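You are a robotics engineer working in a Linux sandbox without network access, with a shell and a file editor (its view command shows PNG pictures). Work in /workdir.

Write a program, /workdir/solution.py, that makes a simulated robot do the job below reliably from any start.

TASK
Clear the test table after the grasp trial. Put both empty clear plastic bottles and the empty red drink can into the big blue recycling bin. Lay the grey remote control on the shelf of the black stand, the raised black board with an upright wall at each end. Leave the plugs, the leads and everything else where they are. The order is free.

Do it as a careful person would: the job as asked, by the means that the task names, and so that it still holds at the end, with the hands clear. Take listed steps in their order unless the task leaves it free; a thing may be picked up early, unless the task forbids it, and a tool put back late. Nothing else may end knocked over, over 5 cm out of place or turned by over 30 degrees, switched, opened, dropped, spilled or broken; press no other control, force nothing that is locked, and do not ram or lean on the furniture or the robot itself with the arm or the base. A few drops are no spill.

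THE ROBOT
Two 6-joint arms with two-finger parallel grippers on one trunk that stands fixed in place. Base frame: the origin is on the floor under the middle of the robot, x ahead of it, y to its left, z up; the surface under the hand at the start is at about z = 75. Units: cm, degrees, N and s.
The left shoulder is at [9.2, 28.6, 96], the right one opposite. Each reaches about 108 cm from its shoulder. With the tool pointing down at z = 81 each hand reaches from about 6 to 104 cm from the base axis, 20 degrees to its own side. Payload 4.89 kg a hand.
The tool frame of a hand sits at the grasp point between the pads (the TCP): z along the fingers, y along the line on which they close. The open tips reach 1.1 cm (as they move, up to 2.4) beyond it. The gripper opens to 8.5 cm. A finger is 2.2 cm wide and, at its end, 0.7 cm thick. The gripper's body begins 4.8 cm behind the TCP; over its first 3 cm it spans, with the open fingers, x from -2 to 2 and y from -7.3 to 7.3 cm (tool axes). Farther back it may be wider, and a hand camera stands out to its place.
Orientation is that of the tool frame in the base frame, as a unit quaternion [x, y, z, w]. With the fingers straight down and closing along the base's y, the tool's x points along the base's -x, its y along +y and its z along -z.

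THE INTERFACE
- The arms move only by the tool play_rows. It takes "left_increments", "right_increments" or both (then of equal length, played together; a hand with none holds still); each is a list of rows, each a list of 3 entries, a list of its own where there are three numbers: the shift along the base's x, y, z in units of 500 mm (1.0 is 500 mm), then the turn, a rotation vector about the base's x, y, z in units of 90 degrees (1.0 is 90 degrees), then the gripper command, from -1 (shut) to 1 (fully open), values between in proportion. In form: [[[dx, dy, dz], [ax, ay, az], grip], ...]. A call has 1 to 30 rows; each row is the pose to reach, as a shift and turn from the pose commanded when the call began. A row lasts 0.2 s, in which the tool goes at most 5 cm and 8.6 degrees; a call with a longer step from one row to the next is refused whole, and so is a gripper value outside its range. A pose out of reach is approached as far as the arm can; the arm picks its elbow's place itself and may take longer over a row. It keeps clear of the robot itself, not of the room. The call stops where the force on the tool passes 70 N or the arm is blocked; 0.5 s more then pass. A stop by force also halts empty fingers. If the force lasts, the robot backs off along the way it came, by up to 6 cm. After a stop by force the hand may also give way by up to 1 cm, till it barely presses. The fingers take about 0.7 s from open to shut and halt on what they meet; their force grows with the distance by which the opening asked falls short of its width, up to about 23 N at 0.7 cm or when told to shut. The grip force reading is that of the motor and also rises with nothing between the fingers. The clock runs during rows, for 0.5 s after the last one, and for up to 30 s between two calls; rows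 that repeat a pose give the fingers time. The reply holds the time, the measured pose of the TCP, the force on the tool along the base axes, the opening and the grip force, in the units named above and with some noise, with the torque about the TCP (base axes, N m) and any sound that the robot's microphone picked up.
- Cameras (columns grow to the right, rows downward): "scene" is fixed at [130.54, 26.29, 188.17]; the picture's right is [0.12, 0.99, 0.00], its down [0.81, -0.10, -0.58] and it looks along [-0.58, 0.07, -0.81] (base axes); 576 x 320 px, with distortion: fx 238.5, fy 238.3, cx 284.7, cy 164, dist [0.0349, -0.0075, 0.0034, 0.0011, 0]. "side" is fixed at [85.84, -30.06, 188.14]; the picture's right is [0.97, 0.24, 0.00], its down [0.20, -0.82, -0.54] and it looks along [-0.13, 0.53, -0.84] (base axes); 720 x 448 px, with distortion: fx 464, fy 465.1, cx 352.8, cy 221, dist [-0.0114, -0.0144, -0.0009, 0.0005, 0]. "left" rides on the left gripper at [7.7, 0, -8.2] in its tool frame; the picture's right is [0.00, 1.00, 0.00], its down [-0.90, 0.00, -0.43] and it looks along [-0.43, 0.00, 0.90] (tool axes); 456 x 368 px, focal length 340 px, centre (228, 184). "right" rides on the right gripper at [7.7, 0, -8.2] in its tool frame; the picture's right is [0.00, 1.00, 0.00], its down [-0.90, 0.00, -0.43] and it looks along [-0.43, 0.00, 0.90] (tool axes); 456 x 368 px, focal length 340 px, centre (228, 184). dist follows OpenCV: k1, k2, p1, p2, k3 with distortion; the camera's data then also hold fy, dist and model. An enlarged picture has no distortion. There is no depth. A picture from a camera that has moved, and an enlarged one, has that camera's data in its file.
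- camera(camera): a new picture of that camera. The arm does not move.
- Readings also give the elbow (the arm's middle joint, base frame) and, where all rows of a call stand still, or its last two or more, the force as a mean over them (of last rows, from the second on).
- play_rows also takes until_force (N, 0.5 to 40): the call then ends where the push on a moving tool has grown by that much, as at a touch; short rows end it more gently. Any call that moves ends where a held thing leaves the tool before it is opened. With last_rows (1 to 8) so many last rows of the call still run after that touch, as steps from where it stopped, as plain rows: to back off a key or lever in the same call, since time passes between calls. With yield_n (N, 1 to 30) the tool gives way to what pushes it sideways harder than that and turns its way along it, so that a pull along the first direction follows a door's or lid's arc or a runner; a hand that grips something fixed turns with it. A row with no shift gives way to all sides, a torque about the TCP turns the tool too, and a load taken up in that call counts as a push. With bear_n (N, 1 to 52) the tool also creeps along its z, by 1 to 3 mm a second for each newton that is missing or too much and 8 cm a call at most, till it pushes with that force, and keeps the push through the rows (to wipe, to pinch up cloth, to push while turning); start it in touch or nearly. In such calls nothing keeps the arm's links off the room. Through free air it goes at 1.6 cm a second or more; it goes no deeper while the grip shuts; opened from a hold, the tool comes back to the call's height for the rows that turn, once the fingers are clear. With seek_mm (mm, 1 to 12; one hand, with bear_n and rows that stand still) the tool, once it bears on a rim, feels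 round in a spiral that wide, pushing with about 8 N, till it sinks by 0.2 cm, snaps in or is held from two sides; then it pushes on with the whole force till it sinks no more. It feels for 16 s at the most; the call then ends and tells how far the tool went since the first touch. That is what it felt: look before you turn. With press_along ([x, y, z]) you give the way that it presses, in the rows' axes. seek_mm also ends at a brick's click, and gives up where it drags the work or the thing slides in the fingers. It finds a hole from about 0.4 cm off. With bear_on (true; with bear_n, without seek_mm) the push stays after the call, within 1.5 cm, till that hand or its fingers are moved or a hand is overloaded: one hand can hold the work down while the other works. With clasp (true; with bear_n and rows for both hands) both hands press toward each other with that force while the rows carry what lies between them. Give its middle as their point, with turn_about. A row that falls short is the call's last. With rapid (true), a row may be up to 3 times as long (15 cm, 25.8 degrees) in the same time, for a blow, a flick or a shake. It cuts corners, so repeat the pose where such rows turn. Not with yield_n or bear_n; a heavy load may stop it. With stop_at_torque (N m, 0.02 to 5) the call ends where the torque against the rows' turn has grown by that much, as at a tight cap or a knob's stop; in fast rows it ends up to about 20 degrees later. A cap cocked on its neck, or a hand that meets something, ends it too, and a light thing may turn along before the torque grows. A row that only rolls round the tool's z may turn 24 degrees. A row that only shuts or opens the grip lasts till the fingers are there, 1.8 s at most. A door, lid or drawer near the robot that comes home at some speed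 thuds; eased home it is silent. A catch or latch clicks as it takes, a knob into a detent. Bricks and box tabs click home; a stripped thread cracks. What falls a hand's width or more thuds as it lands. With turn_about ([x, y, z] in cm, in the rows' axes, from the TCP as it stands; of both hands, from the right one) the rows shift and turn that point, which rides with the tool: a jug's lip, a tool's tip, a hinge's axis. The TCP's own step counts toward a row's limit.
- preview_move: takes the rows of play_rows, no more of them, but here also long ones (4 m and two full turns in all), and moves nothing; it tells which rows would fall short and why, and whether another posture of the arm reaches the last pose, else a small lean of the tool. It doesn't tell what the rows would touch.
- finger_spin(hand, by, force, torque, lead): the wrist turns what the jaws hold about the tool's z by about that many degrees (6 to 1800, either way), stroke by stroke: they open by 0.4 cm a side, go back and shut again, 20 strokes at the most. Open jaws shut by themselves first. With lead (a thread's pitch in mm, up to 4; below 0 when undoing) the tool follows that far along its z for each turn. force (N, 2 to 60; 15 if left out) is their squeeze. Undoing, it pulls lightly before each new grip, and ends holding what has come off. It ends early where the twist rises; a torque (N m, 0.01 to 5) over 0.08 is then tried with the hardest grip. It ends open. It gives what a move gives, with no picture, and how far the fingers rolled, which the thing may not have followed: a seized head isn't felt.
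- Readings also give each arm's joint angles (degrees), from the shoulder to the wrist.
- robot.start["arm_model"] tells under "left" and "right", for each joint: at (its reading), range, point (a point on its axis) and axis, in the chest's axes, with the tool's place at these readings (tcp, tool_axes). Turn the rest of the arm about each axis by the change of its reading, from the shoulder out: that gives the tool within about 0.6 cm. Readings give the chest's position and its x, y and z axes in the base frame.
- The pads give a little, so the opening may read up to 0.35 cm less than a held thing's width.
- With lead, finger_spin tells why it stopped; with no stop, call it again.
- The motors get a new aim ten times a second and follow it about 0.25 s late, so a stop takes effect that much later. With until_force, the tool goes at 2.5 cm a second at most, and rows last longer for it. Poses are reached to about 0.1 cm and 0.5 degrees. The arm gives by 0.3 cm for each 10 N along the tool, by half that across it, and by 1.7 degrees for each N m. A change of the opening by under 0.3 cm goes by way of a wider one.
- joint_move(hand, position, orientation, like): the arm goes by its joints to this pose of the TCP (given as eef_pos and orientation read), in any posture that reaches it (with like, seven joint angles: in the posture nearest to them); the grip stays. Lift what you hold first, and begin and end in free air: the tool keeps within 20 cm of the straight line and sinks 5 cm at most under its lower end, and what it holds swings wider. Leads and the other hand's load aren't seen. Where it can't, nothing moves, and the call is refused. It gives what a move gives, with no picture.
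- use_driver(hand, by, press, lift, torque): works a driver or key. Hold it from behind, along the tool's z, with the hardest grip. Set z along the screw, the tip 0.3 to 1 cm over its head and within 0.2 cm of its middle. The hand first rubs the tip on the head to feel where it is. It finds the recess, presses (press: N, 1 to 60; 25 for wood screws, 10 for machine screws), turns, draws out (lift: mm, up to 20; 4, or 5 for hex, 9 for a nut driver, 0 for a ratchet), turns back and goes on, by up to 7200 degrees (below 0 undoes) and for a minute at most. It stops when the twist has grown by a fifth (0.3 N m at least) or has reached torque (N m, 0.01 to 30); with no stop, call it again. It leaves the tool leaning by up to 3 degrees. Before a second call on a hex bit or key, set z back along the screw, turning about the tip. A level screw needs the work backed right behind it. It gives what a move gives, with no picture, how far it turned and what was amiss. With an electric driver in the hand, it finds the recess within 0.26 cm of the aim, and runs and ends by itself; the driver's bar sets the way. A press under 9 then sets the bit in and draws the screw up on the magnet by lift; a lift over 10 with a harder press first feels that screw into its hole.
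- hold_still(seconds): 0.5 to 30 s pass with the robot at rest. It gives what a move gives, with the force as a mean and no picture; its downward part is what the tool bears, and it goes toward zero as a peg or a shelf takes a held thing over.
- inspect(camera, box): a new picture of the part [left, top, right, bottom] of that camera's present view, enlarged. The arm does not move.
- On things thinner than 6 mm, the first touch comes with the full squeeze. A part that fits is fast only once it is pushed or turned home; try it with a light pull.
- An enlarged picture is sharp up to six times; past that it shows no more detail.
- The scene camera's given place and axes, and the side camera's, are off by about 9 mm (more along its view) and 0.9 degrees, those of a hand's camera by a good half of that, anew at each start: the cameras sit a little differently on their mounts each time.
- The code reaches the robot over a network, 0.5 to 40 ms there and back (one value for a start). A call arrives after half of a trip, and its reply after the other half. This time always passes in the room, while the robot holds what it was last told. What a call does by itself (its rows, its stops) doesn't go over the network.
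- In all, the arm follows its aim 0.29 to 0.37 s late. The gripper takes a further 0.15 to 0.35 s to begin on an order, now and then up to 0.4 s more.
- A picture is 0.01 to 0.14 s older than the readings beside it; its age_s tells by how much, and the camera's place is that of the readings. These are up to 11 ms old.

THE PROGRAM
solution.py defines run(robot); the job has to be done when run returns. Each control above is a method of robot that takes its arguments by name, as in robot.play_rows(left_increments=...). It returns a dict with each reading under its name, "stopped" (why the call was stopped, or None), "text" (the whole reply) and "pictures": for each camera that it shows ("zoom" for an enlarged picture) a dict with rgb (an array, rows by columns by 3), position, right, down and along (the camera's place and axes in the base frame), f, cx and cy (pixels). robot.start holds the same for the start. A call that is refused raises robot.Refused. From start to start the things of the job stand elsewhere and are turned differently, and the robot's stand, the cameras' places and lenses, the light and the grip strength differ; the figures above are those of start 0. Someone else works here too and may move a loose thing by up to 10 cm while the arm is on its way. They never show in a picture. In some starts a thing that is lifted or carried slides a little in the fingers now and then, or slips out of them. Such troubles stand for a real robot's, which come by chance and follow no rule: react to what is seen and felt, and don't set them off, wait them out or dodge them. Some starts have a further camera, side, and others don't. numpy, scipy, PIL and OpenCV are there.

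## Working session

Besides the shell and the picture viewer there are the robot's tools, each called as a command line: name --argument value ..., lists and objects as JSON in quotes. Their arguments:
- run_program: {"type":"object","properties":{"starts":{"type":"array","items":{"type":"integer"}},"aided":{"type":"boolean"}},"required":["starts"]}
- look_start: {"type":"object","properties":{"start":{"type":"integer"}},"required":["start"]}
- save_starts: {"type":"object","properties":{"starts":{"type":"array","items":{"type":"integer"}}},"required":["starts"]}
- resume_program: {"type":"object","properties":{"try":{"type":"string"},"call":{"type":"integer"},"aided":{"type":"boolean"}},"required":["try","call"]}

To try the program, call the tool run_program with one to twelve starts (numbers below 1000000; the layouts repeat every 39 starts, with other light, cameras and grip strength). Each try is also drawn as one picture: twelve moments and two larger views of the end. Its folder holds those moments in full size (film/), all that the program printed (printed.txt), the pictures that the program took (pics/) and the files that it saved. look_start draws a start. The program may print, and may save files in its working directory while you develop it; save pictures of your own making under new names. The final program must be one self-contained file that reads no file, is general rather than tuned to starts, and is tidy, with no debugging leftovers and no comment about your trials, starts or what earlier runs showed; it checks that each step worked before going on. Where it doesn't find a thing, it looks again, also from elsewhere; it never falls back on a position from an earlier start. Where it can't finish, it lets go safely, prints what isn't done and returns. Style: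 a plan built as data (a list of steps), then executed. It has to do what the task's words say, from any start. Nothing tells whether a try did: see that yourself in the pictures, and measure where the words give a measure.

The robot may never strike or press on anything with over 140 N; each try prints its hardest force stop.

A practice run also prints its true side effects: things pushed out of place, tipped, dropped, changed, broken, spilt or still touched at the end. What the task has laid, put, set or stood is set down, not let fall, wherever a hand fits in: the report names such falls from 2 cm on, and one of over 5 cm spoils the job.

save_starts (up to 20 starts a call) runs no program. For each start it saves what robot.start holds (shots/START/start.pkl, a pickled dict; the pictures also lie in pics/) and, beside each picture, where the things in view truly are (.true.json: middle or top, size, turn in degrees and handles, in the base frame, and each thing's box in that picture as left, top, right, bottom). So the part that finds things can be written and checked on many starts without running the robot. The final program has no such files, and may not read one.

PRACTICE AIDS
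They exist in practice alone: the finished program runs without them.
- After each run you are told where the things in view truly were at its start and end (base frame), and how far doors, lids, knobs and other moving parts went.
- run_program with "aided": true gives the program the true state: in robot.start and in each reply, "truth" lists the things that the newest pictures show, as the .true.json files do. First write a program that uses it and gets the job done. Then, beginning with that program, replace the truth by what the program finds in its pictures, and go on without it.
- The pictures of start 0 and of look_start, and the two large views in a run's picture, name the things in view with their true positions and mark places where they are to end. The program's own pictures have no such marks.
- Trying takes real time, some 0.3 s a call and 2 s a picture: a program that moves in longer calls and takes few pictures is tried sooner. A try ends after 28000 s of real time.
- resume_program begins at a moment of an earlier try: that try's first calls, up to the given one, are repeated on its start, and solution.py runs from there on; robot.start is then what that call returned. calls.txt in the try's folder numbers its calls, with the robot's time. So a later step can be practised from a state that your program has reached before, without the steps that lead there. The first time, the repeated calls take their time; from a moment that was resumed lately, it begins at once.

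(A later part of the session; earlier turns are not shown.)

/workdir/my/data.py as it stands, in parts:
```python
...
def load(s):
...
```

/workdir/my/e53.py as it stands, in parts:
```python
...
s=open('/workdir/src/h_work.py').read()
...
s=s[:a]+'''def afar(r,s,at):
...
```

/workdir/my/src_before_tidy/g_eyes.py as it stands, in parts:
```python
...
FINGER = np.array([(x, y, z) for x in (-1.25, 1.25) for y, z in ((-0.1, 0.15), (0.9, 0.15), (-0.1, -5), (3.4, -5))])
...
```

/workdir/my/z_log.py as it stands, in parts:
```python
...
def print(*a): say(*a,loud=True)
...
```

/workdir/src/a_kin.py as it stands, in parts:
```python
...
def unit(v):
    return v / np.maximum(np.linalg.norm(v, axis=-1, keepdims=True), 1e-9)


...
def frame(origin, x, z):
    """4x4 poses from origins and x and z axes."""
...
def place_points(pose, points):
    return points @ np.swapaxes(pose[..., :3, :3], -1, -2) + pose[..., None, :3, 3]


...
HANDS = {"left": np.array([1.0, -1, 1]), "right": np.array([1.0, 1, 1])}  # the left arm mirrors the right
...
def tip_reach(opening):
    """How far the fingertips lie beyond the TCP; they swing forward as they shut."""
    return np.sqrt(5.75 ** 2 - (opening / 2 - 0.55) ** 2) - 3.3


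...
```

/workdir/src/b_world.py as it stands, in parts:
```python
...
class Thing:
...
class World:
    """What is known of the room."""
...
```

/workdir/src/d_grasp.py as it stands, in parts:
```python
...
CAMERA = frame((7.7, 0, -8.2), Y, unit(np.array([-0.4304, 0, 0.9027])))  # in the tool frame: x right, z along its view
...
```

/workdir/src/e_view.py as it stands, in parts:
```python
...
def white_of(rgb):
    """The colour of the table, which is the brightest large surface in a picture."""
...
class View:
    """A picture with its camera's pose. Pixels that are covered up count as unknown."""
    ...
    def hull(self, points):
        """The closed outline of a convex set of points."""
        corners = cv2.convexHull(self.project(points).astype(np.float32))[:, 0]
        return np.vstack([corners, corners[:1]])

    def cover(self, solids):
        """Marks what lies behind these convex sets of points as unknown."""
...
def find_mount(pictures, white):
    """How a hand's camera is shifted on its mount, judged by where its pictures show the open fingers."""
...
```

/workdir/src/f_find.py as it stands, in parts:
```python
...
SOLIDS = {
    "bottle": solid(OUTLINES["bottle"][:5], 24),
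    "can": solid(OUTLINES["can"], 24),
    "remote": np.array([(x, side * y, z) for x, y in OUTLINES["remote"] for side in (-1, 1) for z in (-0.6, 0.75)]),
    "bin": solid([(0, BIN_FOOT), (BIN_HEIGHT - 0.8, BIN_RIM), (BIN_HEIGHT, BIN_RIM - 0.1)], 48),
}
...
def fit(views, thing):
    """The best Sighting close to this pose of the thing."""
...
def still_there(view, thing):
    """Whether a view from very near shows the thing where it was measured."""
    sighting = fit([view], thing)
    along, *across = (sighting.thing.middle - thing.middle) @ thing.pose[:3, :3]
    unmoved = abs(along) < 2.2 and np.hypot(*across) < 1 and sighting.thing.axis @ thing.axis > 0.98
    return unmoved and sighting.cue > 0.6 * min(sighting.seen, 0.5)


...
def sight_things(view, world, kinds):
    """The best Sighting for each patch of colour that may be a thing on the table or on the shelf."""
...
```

run_program --starts '[69,70,71,72,73,75,76,77,78,79,81,82]' --aided false

```text
start 69: the program ran to its end; ended at 615 s after 290 calls; force stops 0; side effects: none; picture: runs/045_start69/film.png
truly, at the start (base frame, cm): water bottle middle [69.4, -74.9, 78.1], turned -121.0 degrees; recycling bin middle [31.5, -57.8, 88.5], turned -80.0 degrees; water bottle middle [83.1, -59.7, 78.1], turned -21.0 degrees; drink can middle [39.8, 1.3, 81.1], turned 43.0 degrees; remote control middle [101.2, -76.7, 75.9], turned -176.0 degrees; black stand shelf top [96.8, -25.2, 100.6], turned -90.0 degrees
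truly, at the end (base frame, cm): water bottle middle [26.4, -56.0, 85.5], turned 1.0 degrees; recycling bin middle [31.5, -57.6, 88.5], turned -79.0 degrees; water bottle middle [32.4, -61.9, 85.5], turned 93.0 degrees; drink can middle [35.3, -52.9, 81.5], turned 91.0 degrees; remote control middle [99.3, -27.3, 101.5], turned -131.0 degrees; black stand shelf top [96.8, -25.2, 100.6], turned -90.0 degrees
truly, parts that move: turntable run button slides from 0 (shut) to 2 (open) mm: -0 at the start, -0 to -0 on the way, -0 at the end; rail carriage slides from 0 (shut) to 90 (open) mm: 0 at the start, 0 to 0 on the way, 0 at the end; arm supply main switch turns from 0 (shut) to 90 (open) degrees: 0 at the start, 0 to 0 on the way, 0 at the end; remote power button slides from 0 (shut) to 1 (open) mm: -0 at the start, -0 to -0 on the way, -0 at the end; remote dimmer button slides from 0 (shut) to 1 (open) mm: -0 at the start, -0 to -0 on the way, -0 at the end; remote brighter button slides from 0 (shut) to 1 (open) mm: -0 at the start, -0 to -0 on the way, -0 at the end; remote page two button slides from 0 (shut) to 1 (open) mm: -0 at the start, -0 to -0 on the way, -0 at the end; remote page one button slides from 0 (shut) to 1 (open) mm: -0 at the start, -0 to -0 on the way, -0 at the end
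the fingers missed the can; trying again
the remote slipped out of the fingers; trying again
All is done.

start 70: the program ran to its end; ended at 543 s after 272 calls; force stops 0; side effects: none; picture: runs/045_start70/film.png
truly, at the start (base frame, cm): water bottle middle [69.4, -34.9, 78.1], turned -121.0 degrees; recycling bin middle [31.4, -5.9, 88.5], turned 93.0 degrees; water bottle middle [83.1, -19.7, 78.1], turned -21.0 degrees; drink can middle [46.8, 12.2, 81.1], turned -163.0 degrees; remote control middle [100.4, -28.5, 75.9], turned 69.0 degrees; black stand shelf top [96.8, 14.8, 100.6], turned -90.0 degrees
truly, at the end (base frame, cm): water bottle middle [34.7, -9.5, 85.5], turned -18.0 degrees; recycling bin middle [31.4, -5.9, 88.5], turned 93.0 degrees; water bottle middle [32.8, -0.8, 85.5], turned 120.0 degrees; drink can middle [27.1, -7.2, 81.5], turned 59.0 degrees; remote control middle [82.2, 12.2, 101.5], turned 58.0 degrees; black stand shelf top [96.8, 14.8, 100.6], turned -90.0 degrees
truly, parts that move: rail carriage slides from 0 (shut) to 90 (open) mm: 0 at the start, 0 to 0 on the way, 0 at the end; remote page one button slides from 0 (shut) to 1 (open) mm: -0 at the start, -0 to -0 on the way, -0 at the end; remote brighter button slides from 0 (shut) to 1 (open) mm: -0 at the start, -0 to -0 on the way, -0 at the end; remote page two button slides from 0 (shut) to 1 (open) mm: -0 at the start, -0 to -0 on the way, -0 at the end; remote page three button slides from 0 (shut) to 1 (open) mm: -0 at the start, -0 to -0 on the way, -0 at the end; remote page four button slides from 0 (shut) to 1 (open) mm: -0 at the start, -0 to -0 on the way, -0 at the end; remote power button slides from 0 (shut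) to 1 (open) mm: -0 at the start, -0 to -0 on the way, -0 at the end; remote dimmer button slides from 0 (shut) to 1 (open) mm: -0 at the start, -0 to -0 on the way, -0 at the end
the can seems to have been moved; trying again
the remote slipped out of the fingers; trying again
All is done.

start 71: the program ran to its end; ended at 434 s after 210 calls; force stops 0; side effects: none; picture: runs/045_start71/film.png
truly, at the start (base frame, cm): water bottle middle [69.4, -34.9, 78.1], turned -121.0 degrees; recycling bin middle [31.8, 6.7, 88.5], turned 24.0 degrees; water bottle middle [83.1, -19.7, 78.1], turned -21.0 degrees; drink can middle [44.2, 32.5, 81.1], turned 159.0 degrees; remote control middle [102.1, -28.7, 75.9], turned 22.0 degrees; black stand shelf top [96.8, 14.8, 100.6], turned -90.0 degrees
truly, at the end (base frame, cm): water bottle middle [36.2, 4.1, 85.5], turned 65.0 degrees; recycling bin middle [31.8, 6.7, 88.5], turned 24.0 degrees; water bottle middle [32.1, 11.9, 85.5], turned 135.0 degrees; drink can middle [27.7, 4.4, 81.5], turned 10.0 degrees; remote control middle [82.3, 12.6, 101.5], turned 60.0 degrees; black stand shelf top [96.8, 14.8, 100.6], turned -90.0 degrees
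truly, parts that move: turntable run button slides from 0 (shut) to 2 (open) mm: -0 at the start, -0 to -0 on the way, -0 at the end; remote power button slides from 0 (shut) to 1 (open) mm: -0 at the start, -0 to -0 on the way, -0 at the end; remote page three button slides from 0 (shut) to 1 (open) mm: -0 at the start, -0 to -0 on the way, -0 at the end; remote page one button slides from 0 (shut) to 1 (open) mm: -0 at the start, -0 to -0 on the way, -0 at the end; remote page four button slides from 0 (shut) to 1 (open) mm: -0 at the start, -0 to -0 on the way, -0 at the end; remote page two button slides from 0 (shut) to 1 (open) mm: -0 at the start, -0 to -0 on the way, -0 at the end; remote brighter button slides from 0 (shut) to 1 (open) mm: -0 at the start, -0 to -0 on the way, -0 at the end; remote dimmer button slides from 0 (shut) to 1 (open) mm: -0 at the start, -0 to -0 on the way, -0 at the end
All is done.

start 72: the program ran to its end; ended at 552 s after 255 calls; force stops 0; side effects: none; picture: runs/045_start72/film.png
truly, at the start (base frame, cm): water bottle middle [69.4, -4.9, 78.1], turned -121.0 degrees; recycling bin middle [37.6, 50.8, 88.5], turned 90.0 degrees; water bottle middle [83.1, 10.3, 78.1], turned -21.0 degrees; drink can middle [62.8, 37.8, 81.1], turned -177.0 degrees; remote control middle [100.6, -0.6, 75.9], turned 98.0 degrees; black stand shelf top [96.8, 44.8, 100.6], turned -90.0 degrees
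truly, at the end (base frame, cm): water bottle middle [31.0, 50.5, 85.5], turned -165.0 degrees; recycling bin middle [37.3, 50.7, 88.5], turned 90.0 degrees; water bottle middle [40.1, 55.0, 85.5], turned 105.0 degrees; drink can middle [40.1, 45.6, 81.5], turned -19.0 degrees; remote control middle [94.9, 44.7, 101.5], turned 120.0 degrees; black stand shelf top [96.8, 44.8, 100.6], turned -90.0 degrees
truly, parts that move: remote power button slides from 0 (shut) to 1 (open) mm: -0 at the start, -0 to -0 on the way, -0 at the end; remote brighter button slides from 0 (shut) to 1 (open) mm: -0 at the start, -0 to -0 on the way, -0 at the end; remote page one button slides from 0 (shut) to 1 (open) mm: -0 at the start, -0 to -0 on the way, -0 at the end; remote page three button slides from 0 (shut) to 1 (open) mm: -0 at the start, -0 to -0 on the way, -0 at the end; remote dimmer button slides from 0 (shut) to 1 (open) mm: -0 at the start, -0 to -0 on the way, -0 at the end; remote page two button slides from 0 (shut) to 1 (open) mm: -0 at the start, -0 to -0 on the way, -0 at the end; remote page four button slides from 0 (shut) to 1 (open) mm: -0 at the start, -0 to -0 on the way, -0 at the end
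All is done.

start 73: the program ran to its end; ended at 477 s after 228 calls; force stops 0; side effects: none; picture: runs/045_start73/film.png
truly, at the start (base frame, cm): water bottle middle [69.4, -39.9, 78.1], turned -121.0 degrees; recycling bin middle [30.2, -7.0, 88.5], turned 9.0 degrees; water bottle middle [83.1, -24.7, 78.1], turned -21.0 degrees; drink can middle [57.9, 10.7, 81.1], turned -144.0 degrees; remote control middle [103.1, -33.8, 75.9], turned -121.0 degrees; black stand shelf top [96.8, 9.8, 100.6], turned -90.0 degrees
truly, at the end (base frame, cm): water bottle middle [33.7, -10.3, 85.5], turned -25.0 degrees; recycling bin middle [30.2, -7.0, 88.5], turned 9.0 degrees; water bottle middle [31.5, -2.2, 85.5], turned 120.0 degrees; drink can middle [25.4, -8.2, 81.5], turned 66.0 degrees; remote control middle [82.6, 9.9, 101.5], turned -96.0 degrees; black stand shelf top [96.8, 9.8, 100.6], turned -90.0 degrees
truly, parts that move: rail carriage slides from 0 (shut) to 90 (open) mm: 0 at the start, 0 to 0 on the way, 0 at the end; remote power button slides from 0 (shut) to 1 (open) mm: -0 at the start, -0 to -0 on the way, -0 at the end; remote page two button slides from 0 (shut) to 1 (open) mm: -0 at the start, -0 to -0 on the way, -0 at the end; remote dimmer button slides from 0 (shut) to 1 (open) mm: -0 at the start, -0 to -0 on the way, -0 at the end; remote page four button slides from 0 (shut) to 1 (open) mm: -0 at the start, -0 to -0 on the way, -0 at the end; remote page one button slides from 0 (shut) to 1 (open) mm: -0 at the start, -0 to -0 on the way, -0 at the end; remote brighter button slides from 0 (shut) to 1 (open) mm: -0 at the start, -0 to -0 on the way, -0 at the end; remote page three button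 slides from 0 (shut) to 1 (open) mm: -0 at the start, -0 to -0 on the way, -0 at the end
All is done.

start 75: the program ran to its end; ended at 434 s after 192 calls; force stops 0; side effects: none; picture: runs/045_start75/film.png
truly, at the start (base frame, cm): water bottle middle [69.4, 5.1, 78.1], turned -121.0 degrees; recycling bin middle [37.4, 56.7, 88.5], turned -98.0 degrees; water bottle middle [83.1, 20.3, 78.1], turned -21.0 degrees; drink can middle [60.8, 66.1, 81.1], turned -112.0 degrees; remote control middle [101.9, 8.6, 75.9], turned -132.0 degrees; black stand shelf top [96.8, 54.8, 100.6], turned -90.0 degrees
truly, at the end (base frame, cm): water bottle middle [32.2, 56.1, 85.5], turned -85.0 degrees; recycling bin middle [37.4, 56.7, 88.5], turned -98.0 degrees; water bottle middle [40.3, 61.0, 85.5], turned 106.0 degrees; drink can middle [40.4, 52.2, 81.5], turned -98.0 degrees; remote control middle [93.0, 54.8, 101.5], turned -120.0 degrees; black stand shelf top [96.8, 54.8, 100.6], turned -90.0 degrees
truly, parts that move: turntable run button slides from 0 (shut) to 2 (open) mm: -0 at the start, -0 to -0 on the way, -0 at the end; remote dimmer button slides from 0 (shut) to 1 (open) mm: -0 at the start, -0 to -0 on the way, -0 at the end; remote page two button slides from 0 (shut) to 1 (open) mm: -0 at the start, -0 to -0 on the way, -0 at the end; remote power button slides from 0 (shut) to 1 (open) mm: -0 at the start, -0 to -0 on the way, -0 at the end; remote brighter button slides from 0 (shut) to 1 (open) mm: -0 at the start, -0 to -0 on the way, -0 at the end; remote page four button slides from 0 (shut) to 1 (open) mm: -0 at the start, -0 to -0 on the way, -0 at the end; remote page one button slides from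 0 (shut) to 1 (open) mm: -0 at the start, -0 to -0 on the way, -0 at the end; remote page three button slides from 0 (shut) to 1 (open) mm: -0 at the start, -0 to -0 on the way, -0 at the end
All is done.

start 76: the program ran to its end; ended at 565 s after 250 calls; force stops 0; side effects: none; picture: runs/045_start76/film.png
truly, at the start (base frame, cm): water bottle middle [69.4, -34.9, 78.1], turned -121.0 degrees; recycling bin middle [31.1, -9.6, 88.5], turned -71.0 degrees; water bottle middle [83.1, -19.7, 78.1], turned -21.0 degrees; drink can middle [38.0, 25.0, 81.1], turned 5.0 degrees; remote control middle [98.8, -29.6, 75.9], turned -80.0 degrees; black stand shelf top [96.8, 14.8, 100.6], turned -90.0 degrees
truly, at the end (base frame, cm): water bottle middle [34.8, -13.6, 85.5], turned 51.0 degrees; recycling bin middle [31.3, -9.5, 88.5], turned -79.0 degrees; water bottle middle [33.5, -4.6, 85.5], turned 115.0 degrees; drink can middle [27.9, -9.5, 81.5], turned -174.0 degrees; remote control middle [82.4, 12.3, 101.5], turned 60.0 degrees; black stand shelf top [96.8, 14.8, 100.6], turned -90.0 degrees
truly, parts that move: rail carriage slides from 0 (shut) to 90 (open) mm: 0 at the start, 0 to 0 on the way, 0 at the end; remote page four button slides from 0 (shut) to 1 (open) mm: -0 at the start, -0 to -0 on the way, -0 at the end; remote page two button slides from 0 (shut) to 1 (open) mm: -0 at the start, -0 to -0 on the way, -0 at the end; remote dimmer button slides from 0 (shut) to 1 (open) mm: -0 at the start, -0 to -0 on the way, -0 at the end; remote page one button slides from 0 (shut) to 1 (open) mm: -0 at the start, -0 to -0 on the way, -0 at the end; remote page three button slides from 0 (shut) to 1 (open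) mm: -0 at the start, -0 to -0 on the way, -0 at the end; remote brighter button slides from 0 (shut) to 1 (open) mm: -0 at the start, -0 to -0 on the way, -0 at the end; remote power button slides from 0 (shut) to 1 (open) mm: -0 at the start, -0 to -0 on the way, -0 at the end
All is done.

start 77: the program ran to its end; ended at 534 s after 239 calls; force stops 0; side effects: none; picture: runs/045_start77/film.png
truly, at the start (base frame, cm): water bottle middle [69.4, -34.9, 78.1], turned -121.0 degrees; recycling bin middle [31.3, -10.1, 88.5], turned -71.0 degrees; water bottle middle [83.1, -19.7, 78.1], turned -21.0 degrees; drink can middle [35.6, 36.2, 81.1], turned 69.0 degrees; remote control middle [100.2, -31.3, 75.9], turned 79.0 degrees; black stand shelf top [96.8, 14.8, 100.6], turned -90.0 degrees
truly, at the end (base frame, cm): water bottle middle [34.7, -15.0, 85.6], turned -25.0 degrees; recycling bin middle [31.2, -10.1, 88.5], turned -79.0 degrees; water bottle middle [36.9, -8.7, 85.4], turned 123.0 degrees; drink can middle [28.1, -10.0, 81.5], turned -172.0 degrees; remote control middle [82.4, 15.1, 101.5], turned 84.0 degrees; black stand shelf top [96.8, 14.8, 100.6], turned -90.0 degrees
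truly, parts that move: turntable run button slides from 0 (shut) to 2 (open) mm: -0 at the start, -0 to -0 on the way, -0 at the end; rail carriage slides from 0 (shut) to 90 (open) mm: 0 at the start, 0 to 0 on the way, 0 at the end; arm supply main switch turns from 0 (shut) to 90 (open) degrees: 0 at the start, 0 to 0 on the way, 0 at the end; remote brighter button slides from 0 (shut) to 1 (open) mm: -0 at the start, -0 to -0 on the way, -0 at the end; remote power button slides from 0 (shut) to 1 (open) mm: -0 at the start, -0 to -0 on the way, -0 at the end; remote page one button slides from 0 (shut) to 1 (open) mm: -0 at the start, -0 to -0 on the way, -0 at the end; remote page three button slides from 0 (shut) to 1 (open) mm: -0 at the start, -0 to -0 on the way, -0 at the end; remote page two button slides from 0 (shut) to 1 (open) mm: -0 at the start, -0 to -0 on the way, -0 at the end
All is done.

start 78: the program ran to its end; ended at 665 s after 323 calls; force stops 0; side effects: none; picture: runs/045_start78/film.png
truly, at the start (base frame, cm): water bottle middle [69.4, 5.1, 78.1], turned -121.0 degrees; recycling bin middle [35.0, 28.8, 88.5], turned -3.0 degrees; water bottle middle [83.1, 20.3, 78.1], turned -21.0 degrees; drink can middle [34.5, 53.1, 81.1], turned 78.0 degrees; remote control middle [101.9, 8.6, 75.9], turned -132.0 degrees; black stand shelf top [96.8, 54.8, 100.6], turned -90.0 degrees
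truly, at the end (base frame, cm): water bottle middle [30.7, 32.1, 85.5], turned -118.0 degrees; recycling bin middle [35.0, 28.7, 88.5], turned 4.0 degrees; water bottle middle [39.5, 31.0, 85.5], turned 145.0 degrees; drink can middle [34.2, 24.1, 81.5], turned -170.0 degrees; remote control middle [92.0, 55.0, 101.5], turned -120.0 degrees; black stand shelf top [96.8, 54.8, 100.6], turned -90.0 degrees
truly, parts that move: rail carriage slides from 0 (shut) to 90 (open) mm: 0 at the start, 0 to 0 on the way, 0 at the end; arm supply main switch turns from 0 (shut) to 90 (open) degrees: 0 at the start, 0 to 0 on the way, 0 at the end; remote power button slides from 0 (shut) to 1 (open) mm: -0 at the start, -0 to -0 on the way, -0 at the end; remote dimmer button slides from 0 (shut) to 1 (open) mm: -0 at the start, -0 to -0 on the way, -0 at the end; remote page two button slides from 0 (shut) to 1 (open) mm: -0 at the start, -0 to -0 on the way, -0 at the end; remote brighter button slides from 0 (shut) to 1 (open) mm: -0 at the start, -0 to -0 on the way, -0 at the end; remote page one button slides from 0 (shut) to 1 (open) mm: -0 at the start, -0 to -0 on the way, -0 at the end; remote page four button slides from 0 (shut) to 1 (open) mm: -0 at the start, -0 to -0 on the way, -0 at the end
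All is done.

start 79: the program ran to its end; ended at 538 s after 252 calls; force stops 0; side effects: none; picture: runs/045_start79/film.png
truly, at the start (base frame, cm): water bottle middle [69.4, -34.9, 78.1], turned -121.0 degrees; recycling bin middle [31.2, 0.8, 88.5], turned 160.0 degrees; water bottle middle [83.1, -19.7, 78.1], turned -21.0 degrees; drink can middle [61.3, 21.8, 81.1], turned 5.0 degrees; remote control middle [106.9, -31.2, 75.9], turned -103.0 degrees; black stand shelf top [96.8, 14.8, 100.6], turned -90.0 degrees; bottle cap middle [60.9, -29.8, 78.1], turned -121.0 degrees
truly, at the end (base frame, cm): water bottle middle [31.1, 5.9, 85.5], turned -140.0 degrees; recycling bin middle [31.2, 0.8, 88.5], turned 160.0 degrees; water bottle middle [35.6, -1.8, 85.5], turned 15.0 degrees; drink can middle [26.8, -1.9, 81.5], turned -145.0 degrees; remote control middle [81.9, 12.4, 101.5], turned -120.0 degrees; black stand shelf top [96.8, 14.8, 100.6], turned -90.0 degrees
truly, parts that move: rail carriage slides from 0 (shut) to 90 (open) mm: 0 at the start, 0 to 0 on the way, 0 at the end; remote power button slides from 0 (shut) to 1 (open) mm: -0 at the start, -0 to -0 on the way, -0 at the end; remote page two button slides from 0 (shut) to 1 (open) mm: -0 at the start, -0 to -0 on the way, -0 at the end; remote page four button slides from 0 (shut) to 1 (open) mm: -0 at the start, -0 to -0 on the way, -0 at the end; remote dimmer button slides from 0 (shut) to 1 (open) mm: -0 at the start, -0 to -0 on the way, -0 at the end; remote page one button slides from 0 (shut) to 1 (open) mm: -0 at the start, -0 to -0 on the way, -0 at the end; remote page three button slides from 0 (shut) to 1 (open) mm: -0 at the start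, -0 to -0 on the way, -0 at the end; remote brighter button slides from 0 (shut) to 1 (open) mm: -0 at the start, -0 to -0 on the way, -0 at the end
the remote seems to have been moved; trying again
All is done.

start 81: the program ran to its end; ended at 509 s after 244 calls; force stops 0; side effects: none; picture: runs/045_start81/film.png
truly, at the start (base frame, cm): water bottle middle [69.4, -34.9, 78.1], turned -121.0 degrees; recycling bin middle [31.9, 3.8, 88.5], turned 87.0 degrees; water bottle middle [83.1, -19.7, 78.1], turned -21.0 degrees; drink can middle [65.4, 24.2, 81.1], turned 121.0 degrees; remote control middle [101.8, -27.5, 75.9], turned 84.0 degrees; black stand shelf top [96.8, 14.8, 100.6], turned -90.0 degrees
truly, at the end (base frame, cm): water bottle middle [36.5, 1.2, 85.5], turned -32.0 degrees; recycling bin middle [31.9, 3.8, 88.5], turned 87.0 degrees; water bottle middle [32.2, 9.0, 85.5], turned 135.0 degrees; drink can middle [27.9, 1.3, 81.5], turned -29.0 degrees; remote control middle [82.6, 14.9, 101.5], turned 84.0 degrees; black stand shelf top [96.8, 14.8, 100.6], turned -90.0 degrees
truly, parts that move: rail carriage slides from 0 (shut) to 90 (open) mm: 0 at the start, 0 to 0 on the way, 0 at the end; remote brighter button slides from 0 (shut) to 1 (open) mm: -0 at the start, -0 to -0 on the way, -0 at the end; remote power button slides from 0 (shut) to 1 (open) mm: -0 at the start, -0 to -0 on the way, -0 at the end; remote page one button slides from 0 (shut) to 1 (open) mm: -0 at the start, -0 to -0 on the way, -0 at the end; remote page three button slides from 0 (shut) to 1 (open) mm: -0 at the start, -0 to -0 on the way, -0 at the end; remote page two button slides from 0 (shut) to 1 (open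) mm: -0 at the start, -0 to -0 on the way, -0 at the end; remote dimmer button slides from 0 (shut) to 1 (open) mm: -0 at the start, -0 to -0 on the way, -0 at the end; remote page four button slides from 0 (shut) to 1 (open) mm: -0 at the start, -0 to -0 on the way, -0 at the end
All is done.

start 82: the program ran to its end; ended at 549 s after 253 calls; force stops 0; side effects: none; picture: runs/045_start82/film.png
truly, at the start (base frame, cm): water bottle middle [69.4, -34.9, 78.1], turned -121.0 degrees; recycling bin middle [33.3, -5.3, 88.5], turned -83.0 degrees; water bottle middle [83.1, -19.7, 78.1], turned -21.0 degrees; drink can middle [29.0, 35.4, 81.1], turned -177.0 degrees; remote control middle [98.9, -30.6, 75.9], turned 88.0 degrees; black stand shelf top [96.8, 14.8, 100.6], turned -90.0 degrees
truly, at the end (base frame, cm): water bottle middle [36.2, -8.7, 85.5], turned -126.0 degrees; recycling bin middle [33.3, -5.3, 88.5], turned -83.0 degrees; water bottle middle [34.6, 0.2, 85.5], turned 120.0 degrees; drink can middle [28.5, -6.7, 81.5], turned -60.0 degrees; remote control middle [82.5, 15.8, 101.5], turned 84.0 degrees; black stand shelf top [96.8, 14.8, 100.6], turned -90.0 degrees
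truly, parts that move: rail carriage slides from 0 (shut) to 90 (open) mm: 0 at the start, 0 to 0 on the way, 0 at the end; arm supply main switch turns from 0 (shut) to 90 (open) degrees: 0 at the start, 0 to 0 on the way, 0 at the end; remote brighter button slides from 0 (shut) to 1 (open) mm: -0 at the start, -0 to -0 on the way, -0 at the end; remote power button slides from 0 (shut) to 1 (open) mm: -0 at the start, -0 to -0 on the way, -0 at the end; remote page one button slides from 0 (shut) to 1 (open) mm: -0 at the start, -0 to -0 on the way, -0 at the end; remote page three button slides from 0 (shut) to 1 (open) mm: -0 at the start, -0 to -0 on the way, -0 at the end; remote dimmer button slides from 0 (shut) to 1 (open) mm: -0 at the start, -0 to -0 on the way, -0 at the end; remote page two button slides from 0 (shut) to 1 (open) mm: -0 at the start, -0 to -0 on the way, -0 at the end
the remote slipped out of the fingers; trying again
All is done.
```

View /workdir/runs/045_start69/film.png

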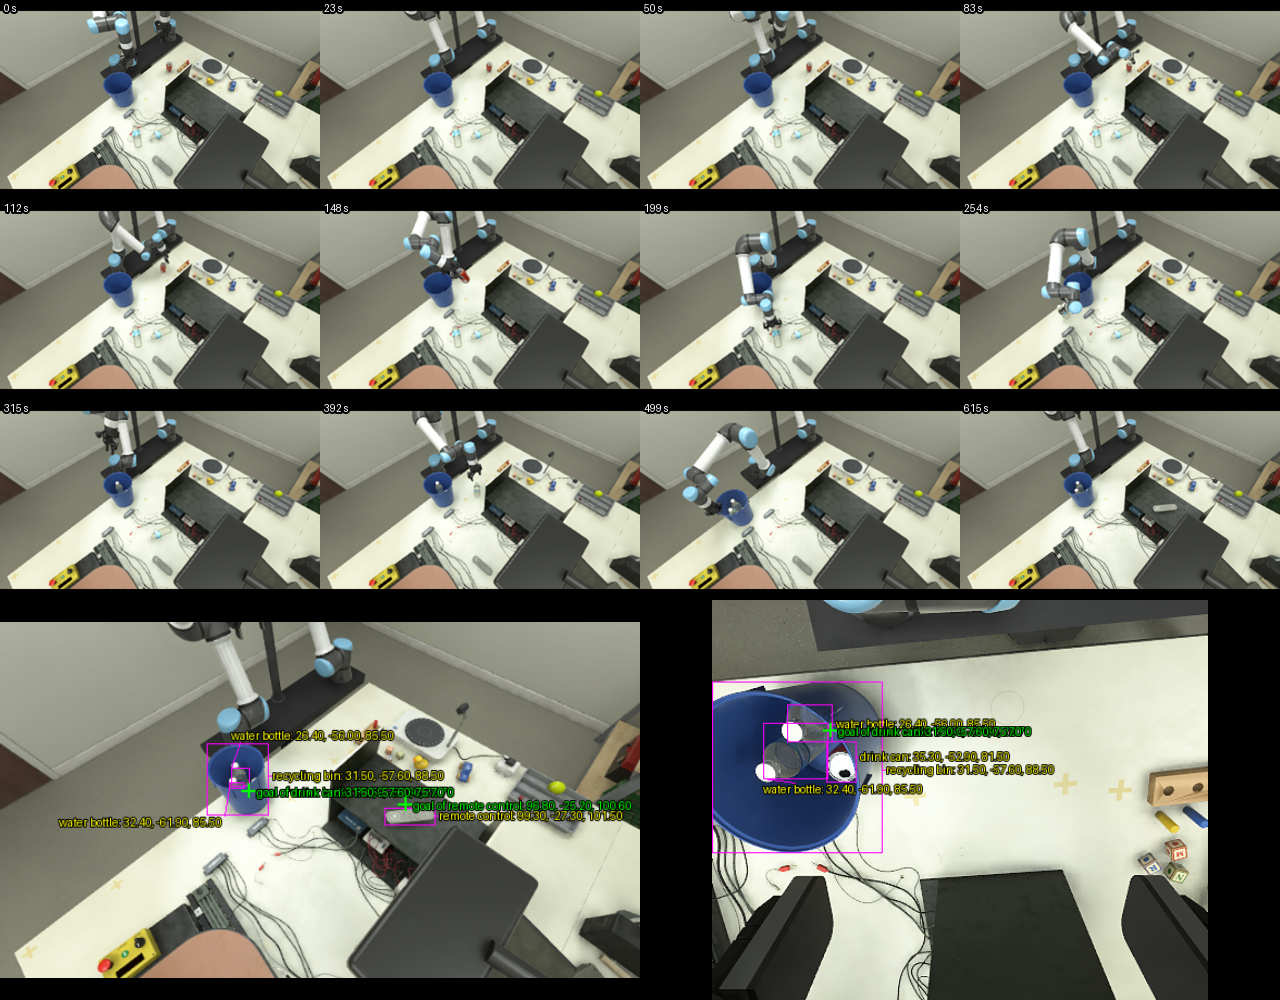

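```bash
cd /workdir; sed -n 36,80p runs/045_start69/calls.txt | tr '\n' ';'; ls runs/045_start69/pics | grep png | sed -n 14,34p | tr '\n' ' '
```

```text
36 68.9 s play_rows;37 68.9 s camera;38 73.3 s play_rows;39 75.6 s play_rows;40 77.7 s play_rows;41 77.8 s camera;42 82.8 s play_rows;43 84.7 s play_rows;44 84.7 s camera;45 85.5 s inspect;46 94.5 s play_rows;47 95.4 s play_rows;48 95.4 s inspect;49 95.6 s camera;50 100.5 s play_rows;51 102.2 s play_rows;52 103.2 s hold_still;53 104.9 s play_rows;54 106.0 s hold_still;55 107.7 s play_rows;56 108.8 s hold_still;57 110.4 s play_rows;58 112.3 s play_rows;59 114.7 s play_rows;60 114.8 s camera;61 119.3 s play_rows;62 119.4 s camera;63 120.3 s inspect;64 125.0 s play_rows;65 125.0 s inspect;66 125.3 s camera;67 130.2 s play_rows;68 131.7 s play_rows;69 132.7 s hold_still;70 134.2 s play_rows;71 135.2 s hold_still;72 136.9 s play_rows;73 139.0 s play_rows;74 145.8 s play_rows;75 148.1 s play_rows;76 150.6 s play_rows;77 150.6 s inspect;78 157.4 s play_rows;79 164.1 s play_rows;80 166.7 s play_rows;031_right.png 032_zoom.png 037_left.png 038_right.png 039_zoom.png 042_right.png 044_right.png 047_right.png 052_right.png 056_right.png 057_zoom.png 061_zoom.png 062_right.png 076_right.png 079_right.png 080_zoom.png 082_zoom.png 083_right.png 097_zoom.png 109_right.png 110_zoom.png 
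```

```bash
cd /workdir; ls runs/045_start69/pics | grep png | sed -n 10,30p | tr '\n' ' '; cat > my/pm2.py <<'E'
import sys,cv2,numpy as np,glob
ims=[]
for spec in sys.argv[1:]:
    run,nums=spec.split(':')
    for n in nums.split(','):
        for f in glob.glob(f'/workdir/runs/{run}/pics/{int(n):03d}_*.png'):
            im=cv2.resize(cv2.imread(f),(456,368)); cv2.putText(im,f"{run} {f.split('/')[-1]}",(5,18),0,0.5,(0,0,255),2); ims.append(im)
while len(ims)%3: ims.append(0*ims[0])
cv2.imwrite('/workdir/m.png',np.vstack([np.hstack(ims[i:i+3]) for i in range(0,len(ims),3)]))
E
python my/pm2.py 045_start69:38,42,44,47,52,56 && echo ok
```

```text
022_right.png 025_left.png 026_right.png 027_zoom.png 031_right.png 032_zoom.png 037_left.png 038_right.png 039_zoom.png 042_right.png 044_right.png 047_right.png 052_right.png 056_right.png 057_zoom.png 061_zoom.png 062_right.png 076_right.png 079_right.png 080_zoom.png 082_zoom.png ok
```

View /workdir/m.png

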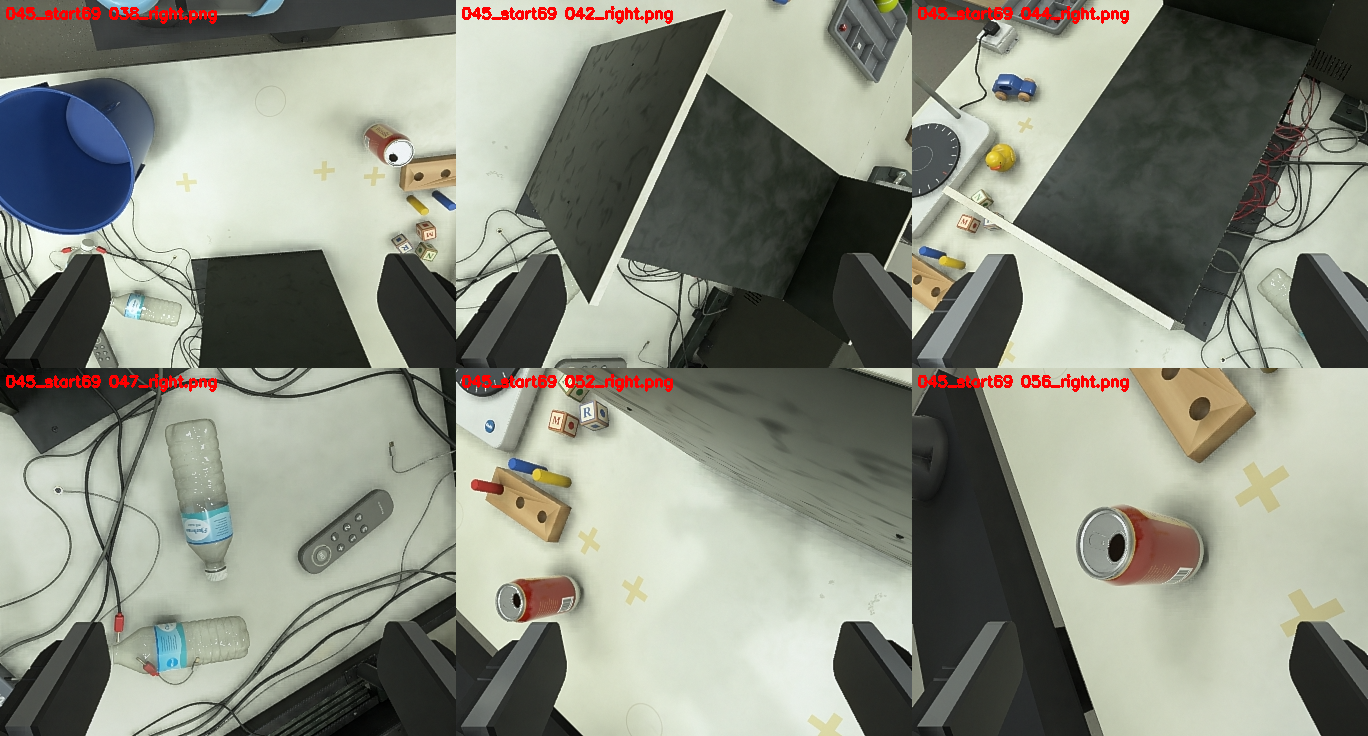

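```bash
cd /workdir; python my/pm2.py 045_start69:62,76,79 && echo ok
```

```text
ok
```

View /workdir/m.png

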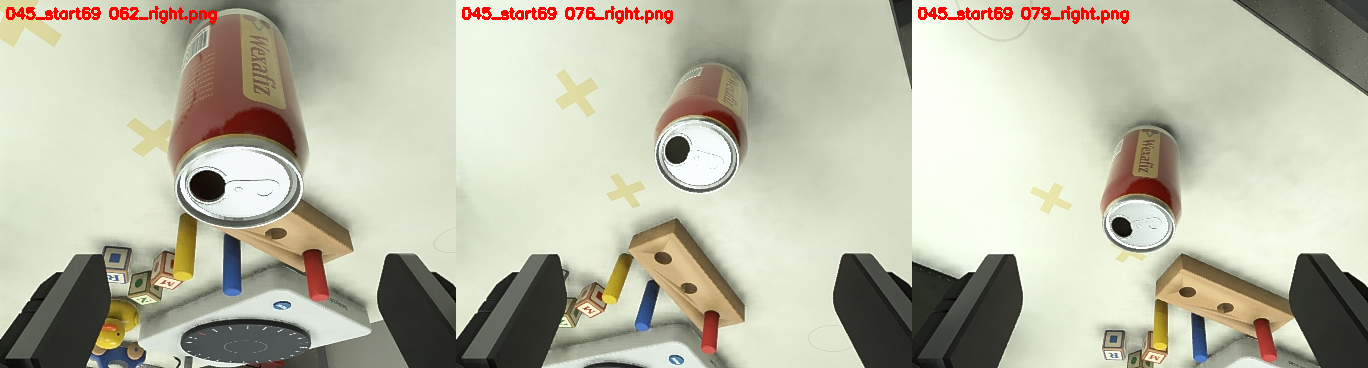

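```bash
cd /workdir; cat my/lib.py | head -70; cat runs/045_start69/pics/062_right.json | head -c 900; ls runs/045_start69/pics | head -8
```

```text
import glob,os
_src=''.join(open(f).read() for f in sorted(glob.glob('/workdir/src/[a-y]_*.py')))
open('/workdir/my/_sol.py','w').write(_src)
from _sol import *
from data import *
PARK=np.array([-50,-20,95,75,90,0.])
def tworld(s):
    st,d=load(s); w=World()
    w.stand=frame([*d['black stand shelf'][0]['top'][:2],TABLE],X,Z); w.bin=np.array(d['recycling bin'][0]['centre'][:2])
    w.things.append(Thing('can',frame(d['drink can'][0]['centre'],Z,X)))
    for t in d['water bottle']: w.things.append(Thing('bottle',frame(t['centre'],level(t['yaw']-90.),Z)))
    t=d['remote control'][0]; w.things.append(Thing('remote',frame(t['centre'],level(t['yaw']*1.),Z)))

    return w
ARMN=['sh']*2+['upper']*10+['upout']*10+['elbow']*2+['fore']*11+['w1']*5+['w2']*4+['w3']*2
def why(w,hand,q,opening=8.5,load=None):
    if not allowed(q): return 'joints '+str(np.round(q))
    links,lr,tool=arm_balls(hand,q); balls=hand_balls(opening); names=ARMN+[f'hand{np.round(b[:3],1)}' for b in balls]
    m=np.r_[np.full(len(lr),ARM_MARGIN),np.where(balls[:,3]<1,0,HAND_MARGIN)]
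    if load is not None: balls=np.vstack([balls,load]); names+=['load']*len(load); m=np.r_[m,np.zeros(len(load))]
    P=np.r_[links,place_points(tool,balls[:,:3])]; R=np.r_[lr,balls[:,3]]+m
    D={'table':P[:,2]-TABLE,'trunk':box_distance(P-TABLE*Z,TRUNK)}
    if w.bin is not None: D['bin']=bin_distance(P,w.bin)
    for i,b in enumerate(FURNITURE): D[f'furn{i}']=box_distance(place_points(np.linalg.inv(w.stand),P),b[None])
    for i,t in enumerate(w.things): D[f'{t.kind}{i}']=ball_distance(P,place_points(t.pose,BALLS[t.kind][:,:3]),BALLS[t.kind][:,3])
    L=sorted(((d-R)[2:].min(),k,names[2+(d-R)[2:].argmin()]) for k,d in D.items())
    return f'c={w.clearance(hand,q[None],opening,load)[0]:.1f} q={np.round(q)} '+'; '.join(f'{a:.1f} {k}-{n}' for a,k,n in L[:2])
{"position": [31.01, -7.28, 97.2], "right": [-0.7092, 0.705, -0.0048], "down": [0.4556, 0.4635, 0.76], "along": [0.538, 0.5368, -0.6499], "f": 340.4, "cx": 228.0, "cy": 184.0, "age_s": 0.025}000_left.json
000_left.png
000_right.json
000_right.png
000_scene.json
000_scene.png
000_side.json
000_side.png
```

```bash
cd /workdir/my; cat > off.py <<'E'
from lib import *
import json
def pic(run,n):
    f=glob.glob(f'/workdir/runs/{run}/pics/{n:03d}_*.png')[0]
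    p=json.load(open(f[:-3]+'json')); p['rgb']=cv2.imread(f)[...,::-1].copy(); return p
def eye(run,hand):
    fs=sorted(glob.glob(f'/workdir/runs/{run}/pics/*_{hand}.png'))[:5]; al=[]
    for f in fs:
        p=json.load(open(f[:-3]+'json')); p['rgb']=cv2.imread(f)[...,::-1].copy(); al.append(p)
    w=white_of(np.vstack([p['rgb'] for p in al])); m,q=find_mount(al,w); return w,m
def hview(p,w,m,opening=8.5):
    v=View(p,w,m); tool=frame(p['position'],unit(np.array(p['right'])),unit(np.array(p['along'])))@np.linalg.inv(CAMERA)
    finger=FINGER+(0,opening/2,tip_reach(opening)); v.cover([place_points(tool,finger*k) for k in HANDS.values()]); return v
E
cat > t60.py <<'E'
from off import *
r='045_start69'; w,m=eye(r,'right')
v=hview(pic(r,56),w,m); s=fit([v],Thing('can',frame([39.8,1.3,81.1],Z,X))); print(s.thing.middle,s.quality)
v2=hview(pic(r,62),w,m); s2=fit([v2],s.thing); print(s2.thing.middle,s2.quality,s2.cue,s2.seen,still_there(v2,s.thing))
v3=hview(pic(r,76),w,m); W=World(frame([96.8,-25.2,75],X,Z),np.array([31.5,-57.8]))
for k in sight_things(v3,W,['can']): print(k.thing.middle,k.quality); t=k.thing
s4=fit([v2],t); print(s4.thing.middle,s4.quality,s4.cue,s4.seen)
im=pic(r,62)['rgb'][...,::-1].copy()
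for th,c in((s.thing,(0,255,0)),(s2.thing,(255,0,0)),(t,(0,255,255))): cv2.polylines(im,[v2.hull(place_points(th.pose,SOLIDS['can'])).round().astype(np.int32)],True,c)
cv2.imwrite('/workdir/m.png',im)
E
OMP_NUM_THREADS=1 python t60.py
```

```text
[39.68673859  1.27505798 81.1       ] 0.6329864173527113
[39.89932442  1.53242054 81.1       ] 0.5502466831188491 0.8619774161995231 0.98125 True
[35.41590034 -3.38993239 81.1       ] 0.45578475108661465
[36.99871284 -2.77586989 81.1       ] 0.0 0.6338181882291227 0.4421875
```

run_program --starts '[74,80]' --aided false

```text
start 74: the program ran to its end; ended at 561 s after 262 calls; force stops 0; side effects: none; picture: runs/046_start74/film.png
truly, at the start (base frame, cm): water bottle middle [69.4, -39.9, 78.1], turned -121.0 degrees; recycling bin middle [34.9, -15.4, 88.5], turned -87.0 degrees; water bottle middle [83.1, -24.7, 78.1], turned -21.0 degrees; drink can middle [36.3, 23.5, 81.1], turned 25.0 degrees; remote control middle [106.8, -34.9, 75.9], turned -82.0 degrees; black stand shelf top [96.8, 9.8, 100.6], turned -90.0 degrees
truly, at the end (base frame, cm): water bottle middle [40.7, -18.0, 85.5], turned 64.0 degrees; recycling bin middle [36.3, -15.3, 88.5], turned -79.0 degrees; water bottle middle [37.1, -10.3, 85.5], turned 129.0 degrees; drink can middle [33.2, -17.6, 81.5], turned -110.0 degrees; remote control middle [82.5, 10.4, 101.5], turned 72.0 degrees; black stand shelf top [96.8, 9.8, 100.6], turned -90.0 degrees
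truly, parts that move: rail carriage slides from 0 (shut) to 90 (open) mm: 0 at the start, 0 to 0 on the way, 0 at the end; remote page four button slides from 0 (shut) to 1 (open) mm: -0 at the start, -0 to -0 on the way, -0 at the end; remote page two button slides from 0 (shut) to 1 (open) mm: -0 at the start, -0 to -0 on the way, -0 at the end; remote dimmer button slides from 0 (shut) to 1 (open) mm: -0 at the start, -0 to -0 on the way, -0 at the end; remote page three button slides from 0 (shut) to 1 (open) mm: -0 at the start, -0 to -0 on the way, -0 at the end; remote page one button slides from 0 (shut) to 1 (open) mm: -0 at the start, -0 to -0 on the way, -0 at the end; remote brighter button slides from 0 (shut) to 1 (open) mm: -0 at the start, -0 to -0 on the way, -0 at the end; remote power button slides from 0 (shut) to 1 (open) mm: -0 at the start, -0 to -0 on the way, -0 at the end
All is done.

start 80: the simulator could not run this start; take another
```

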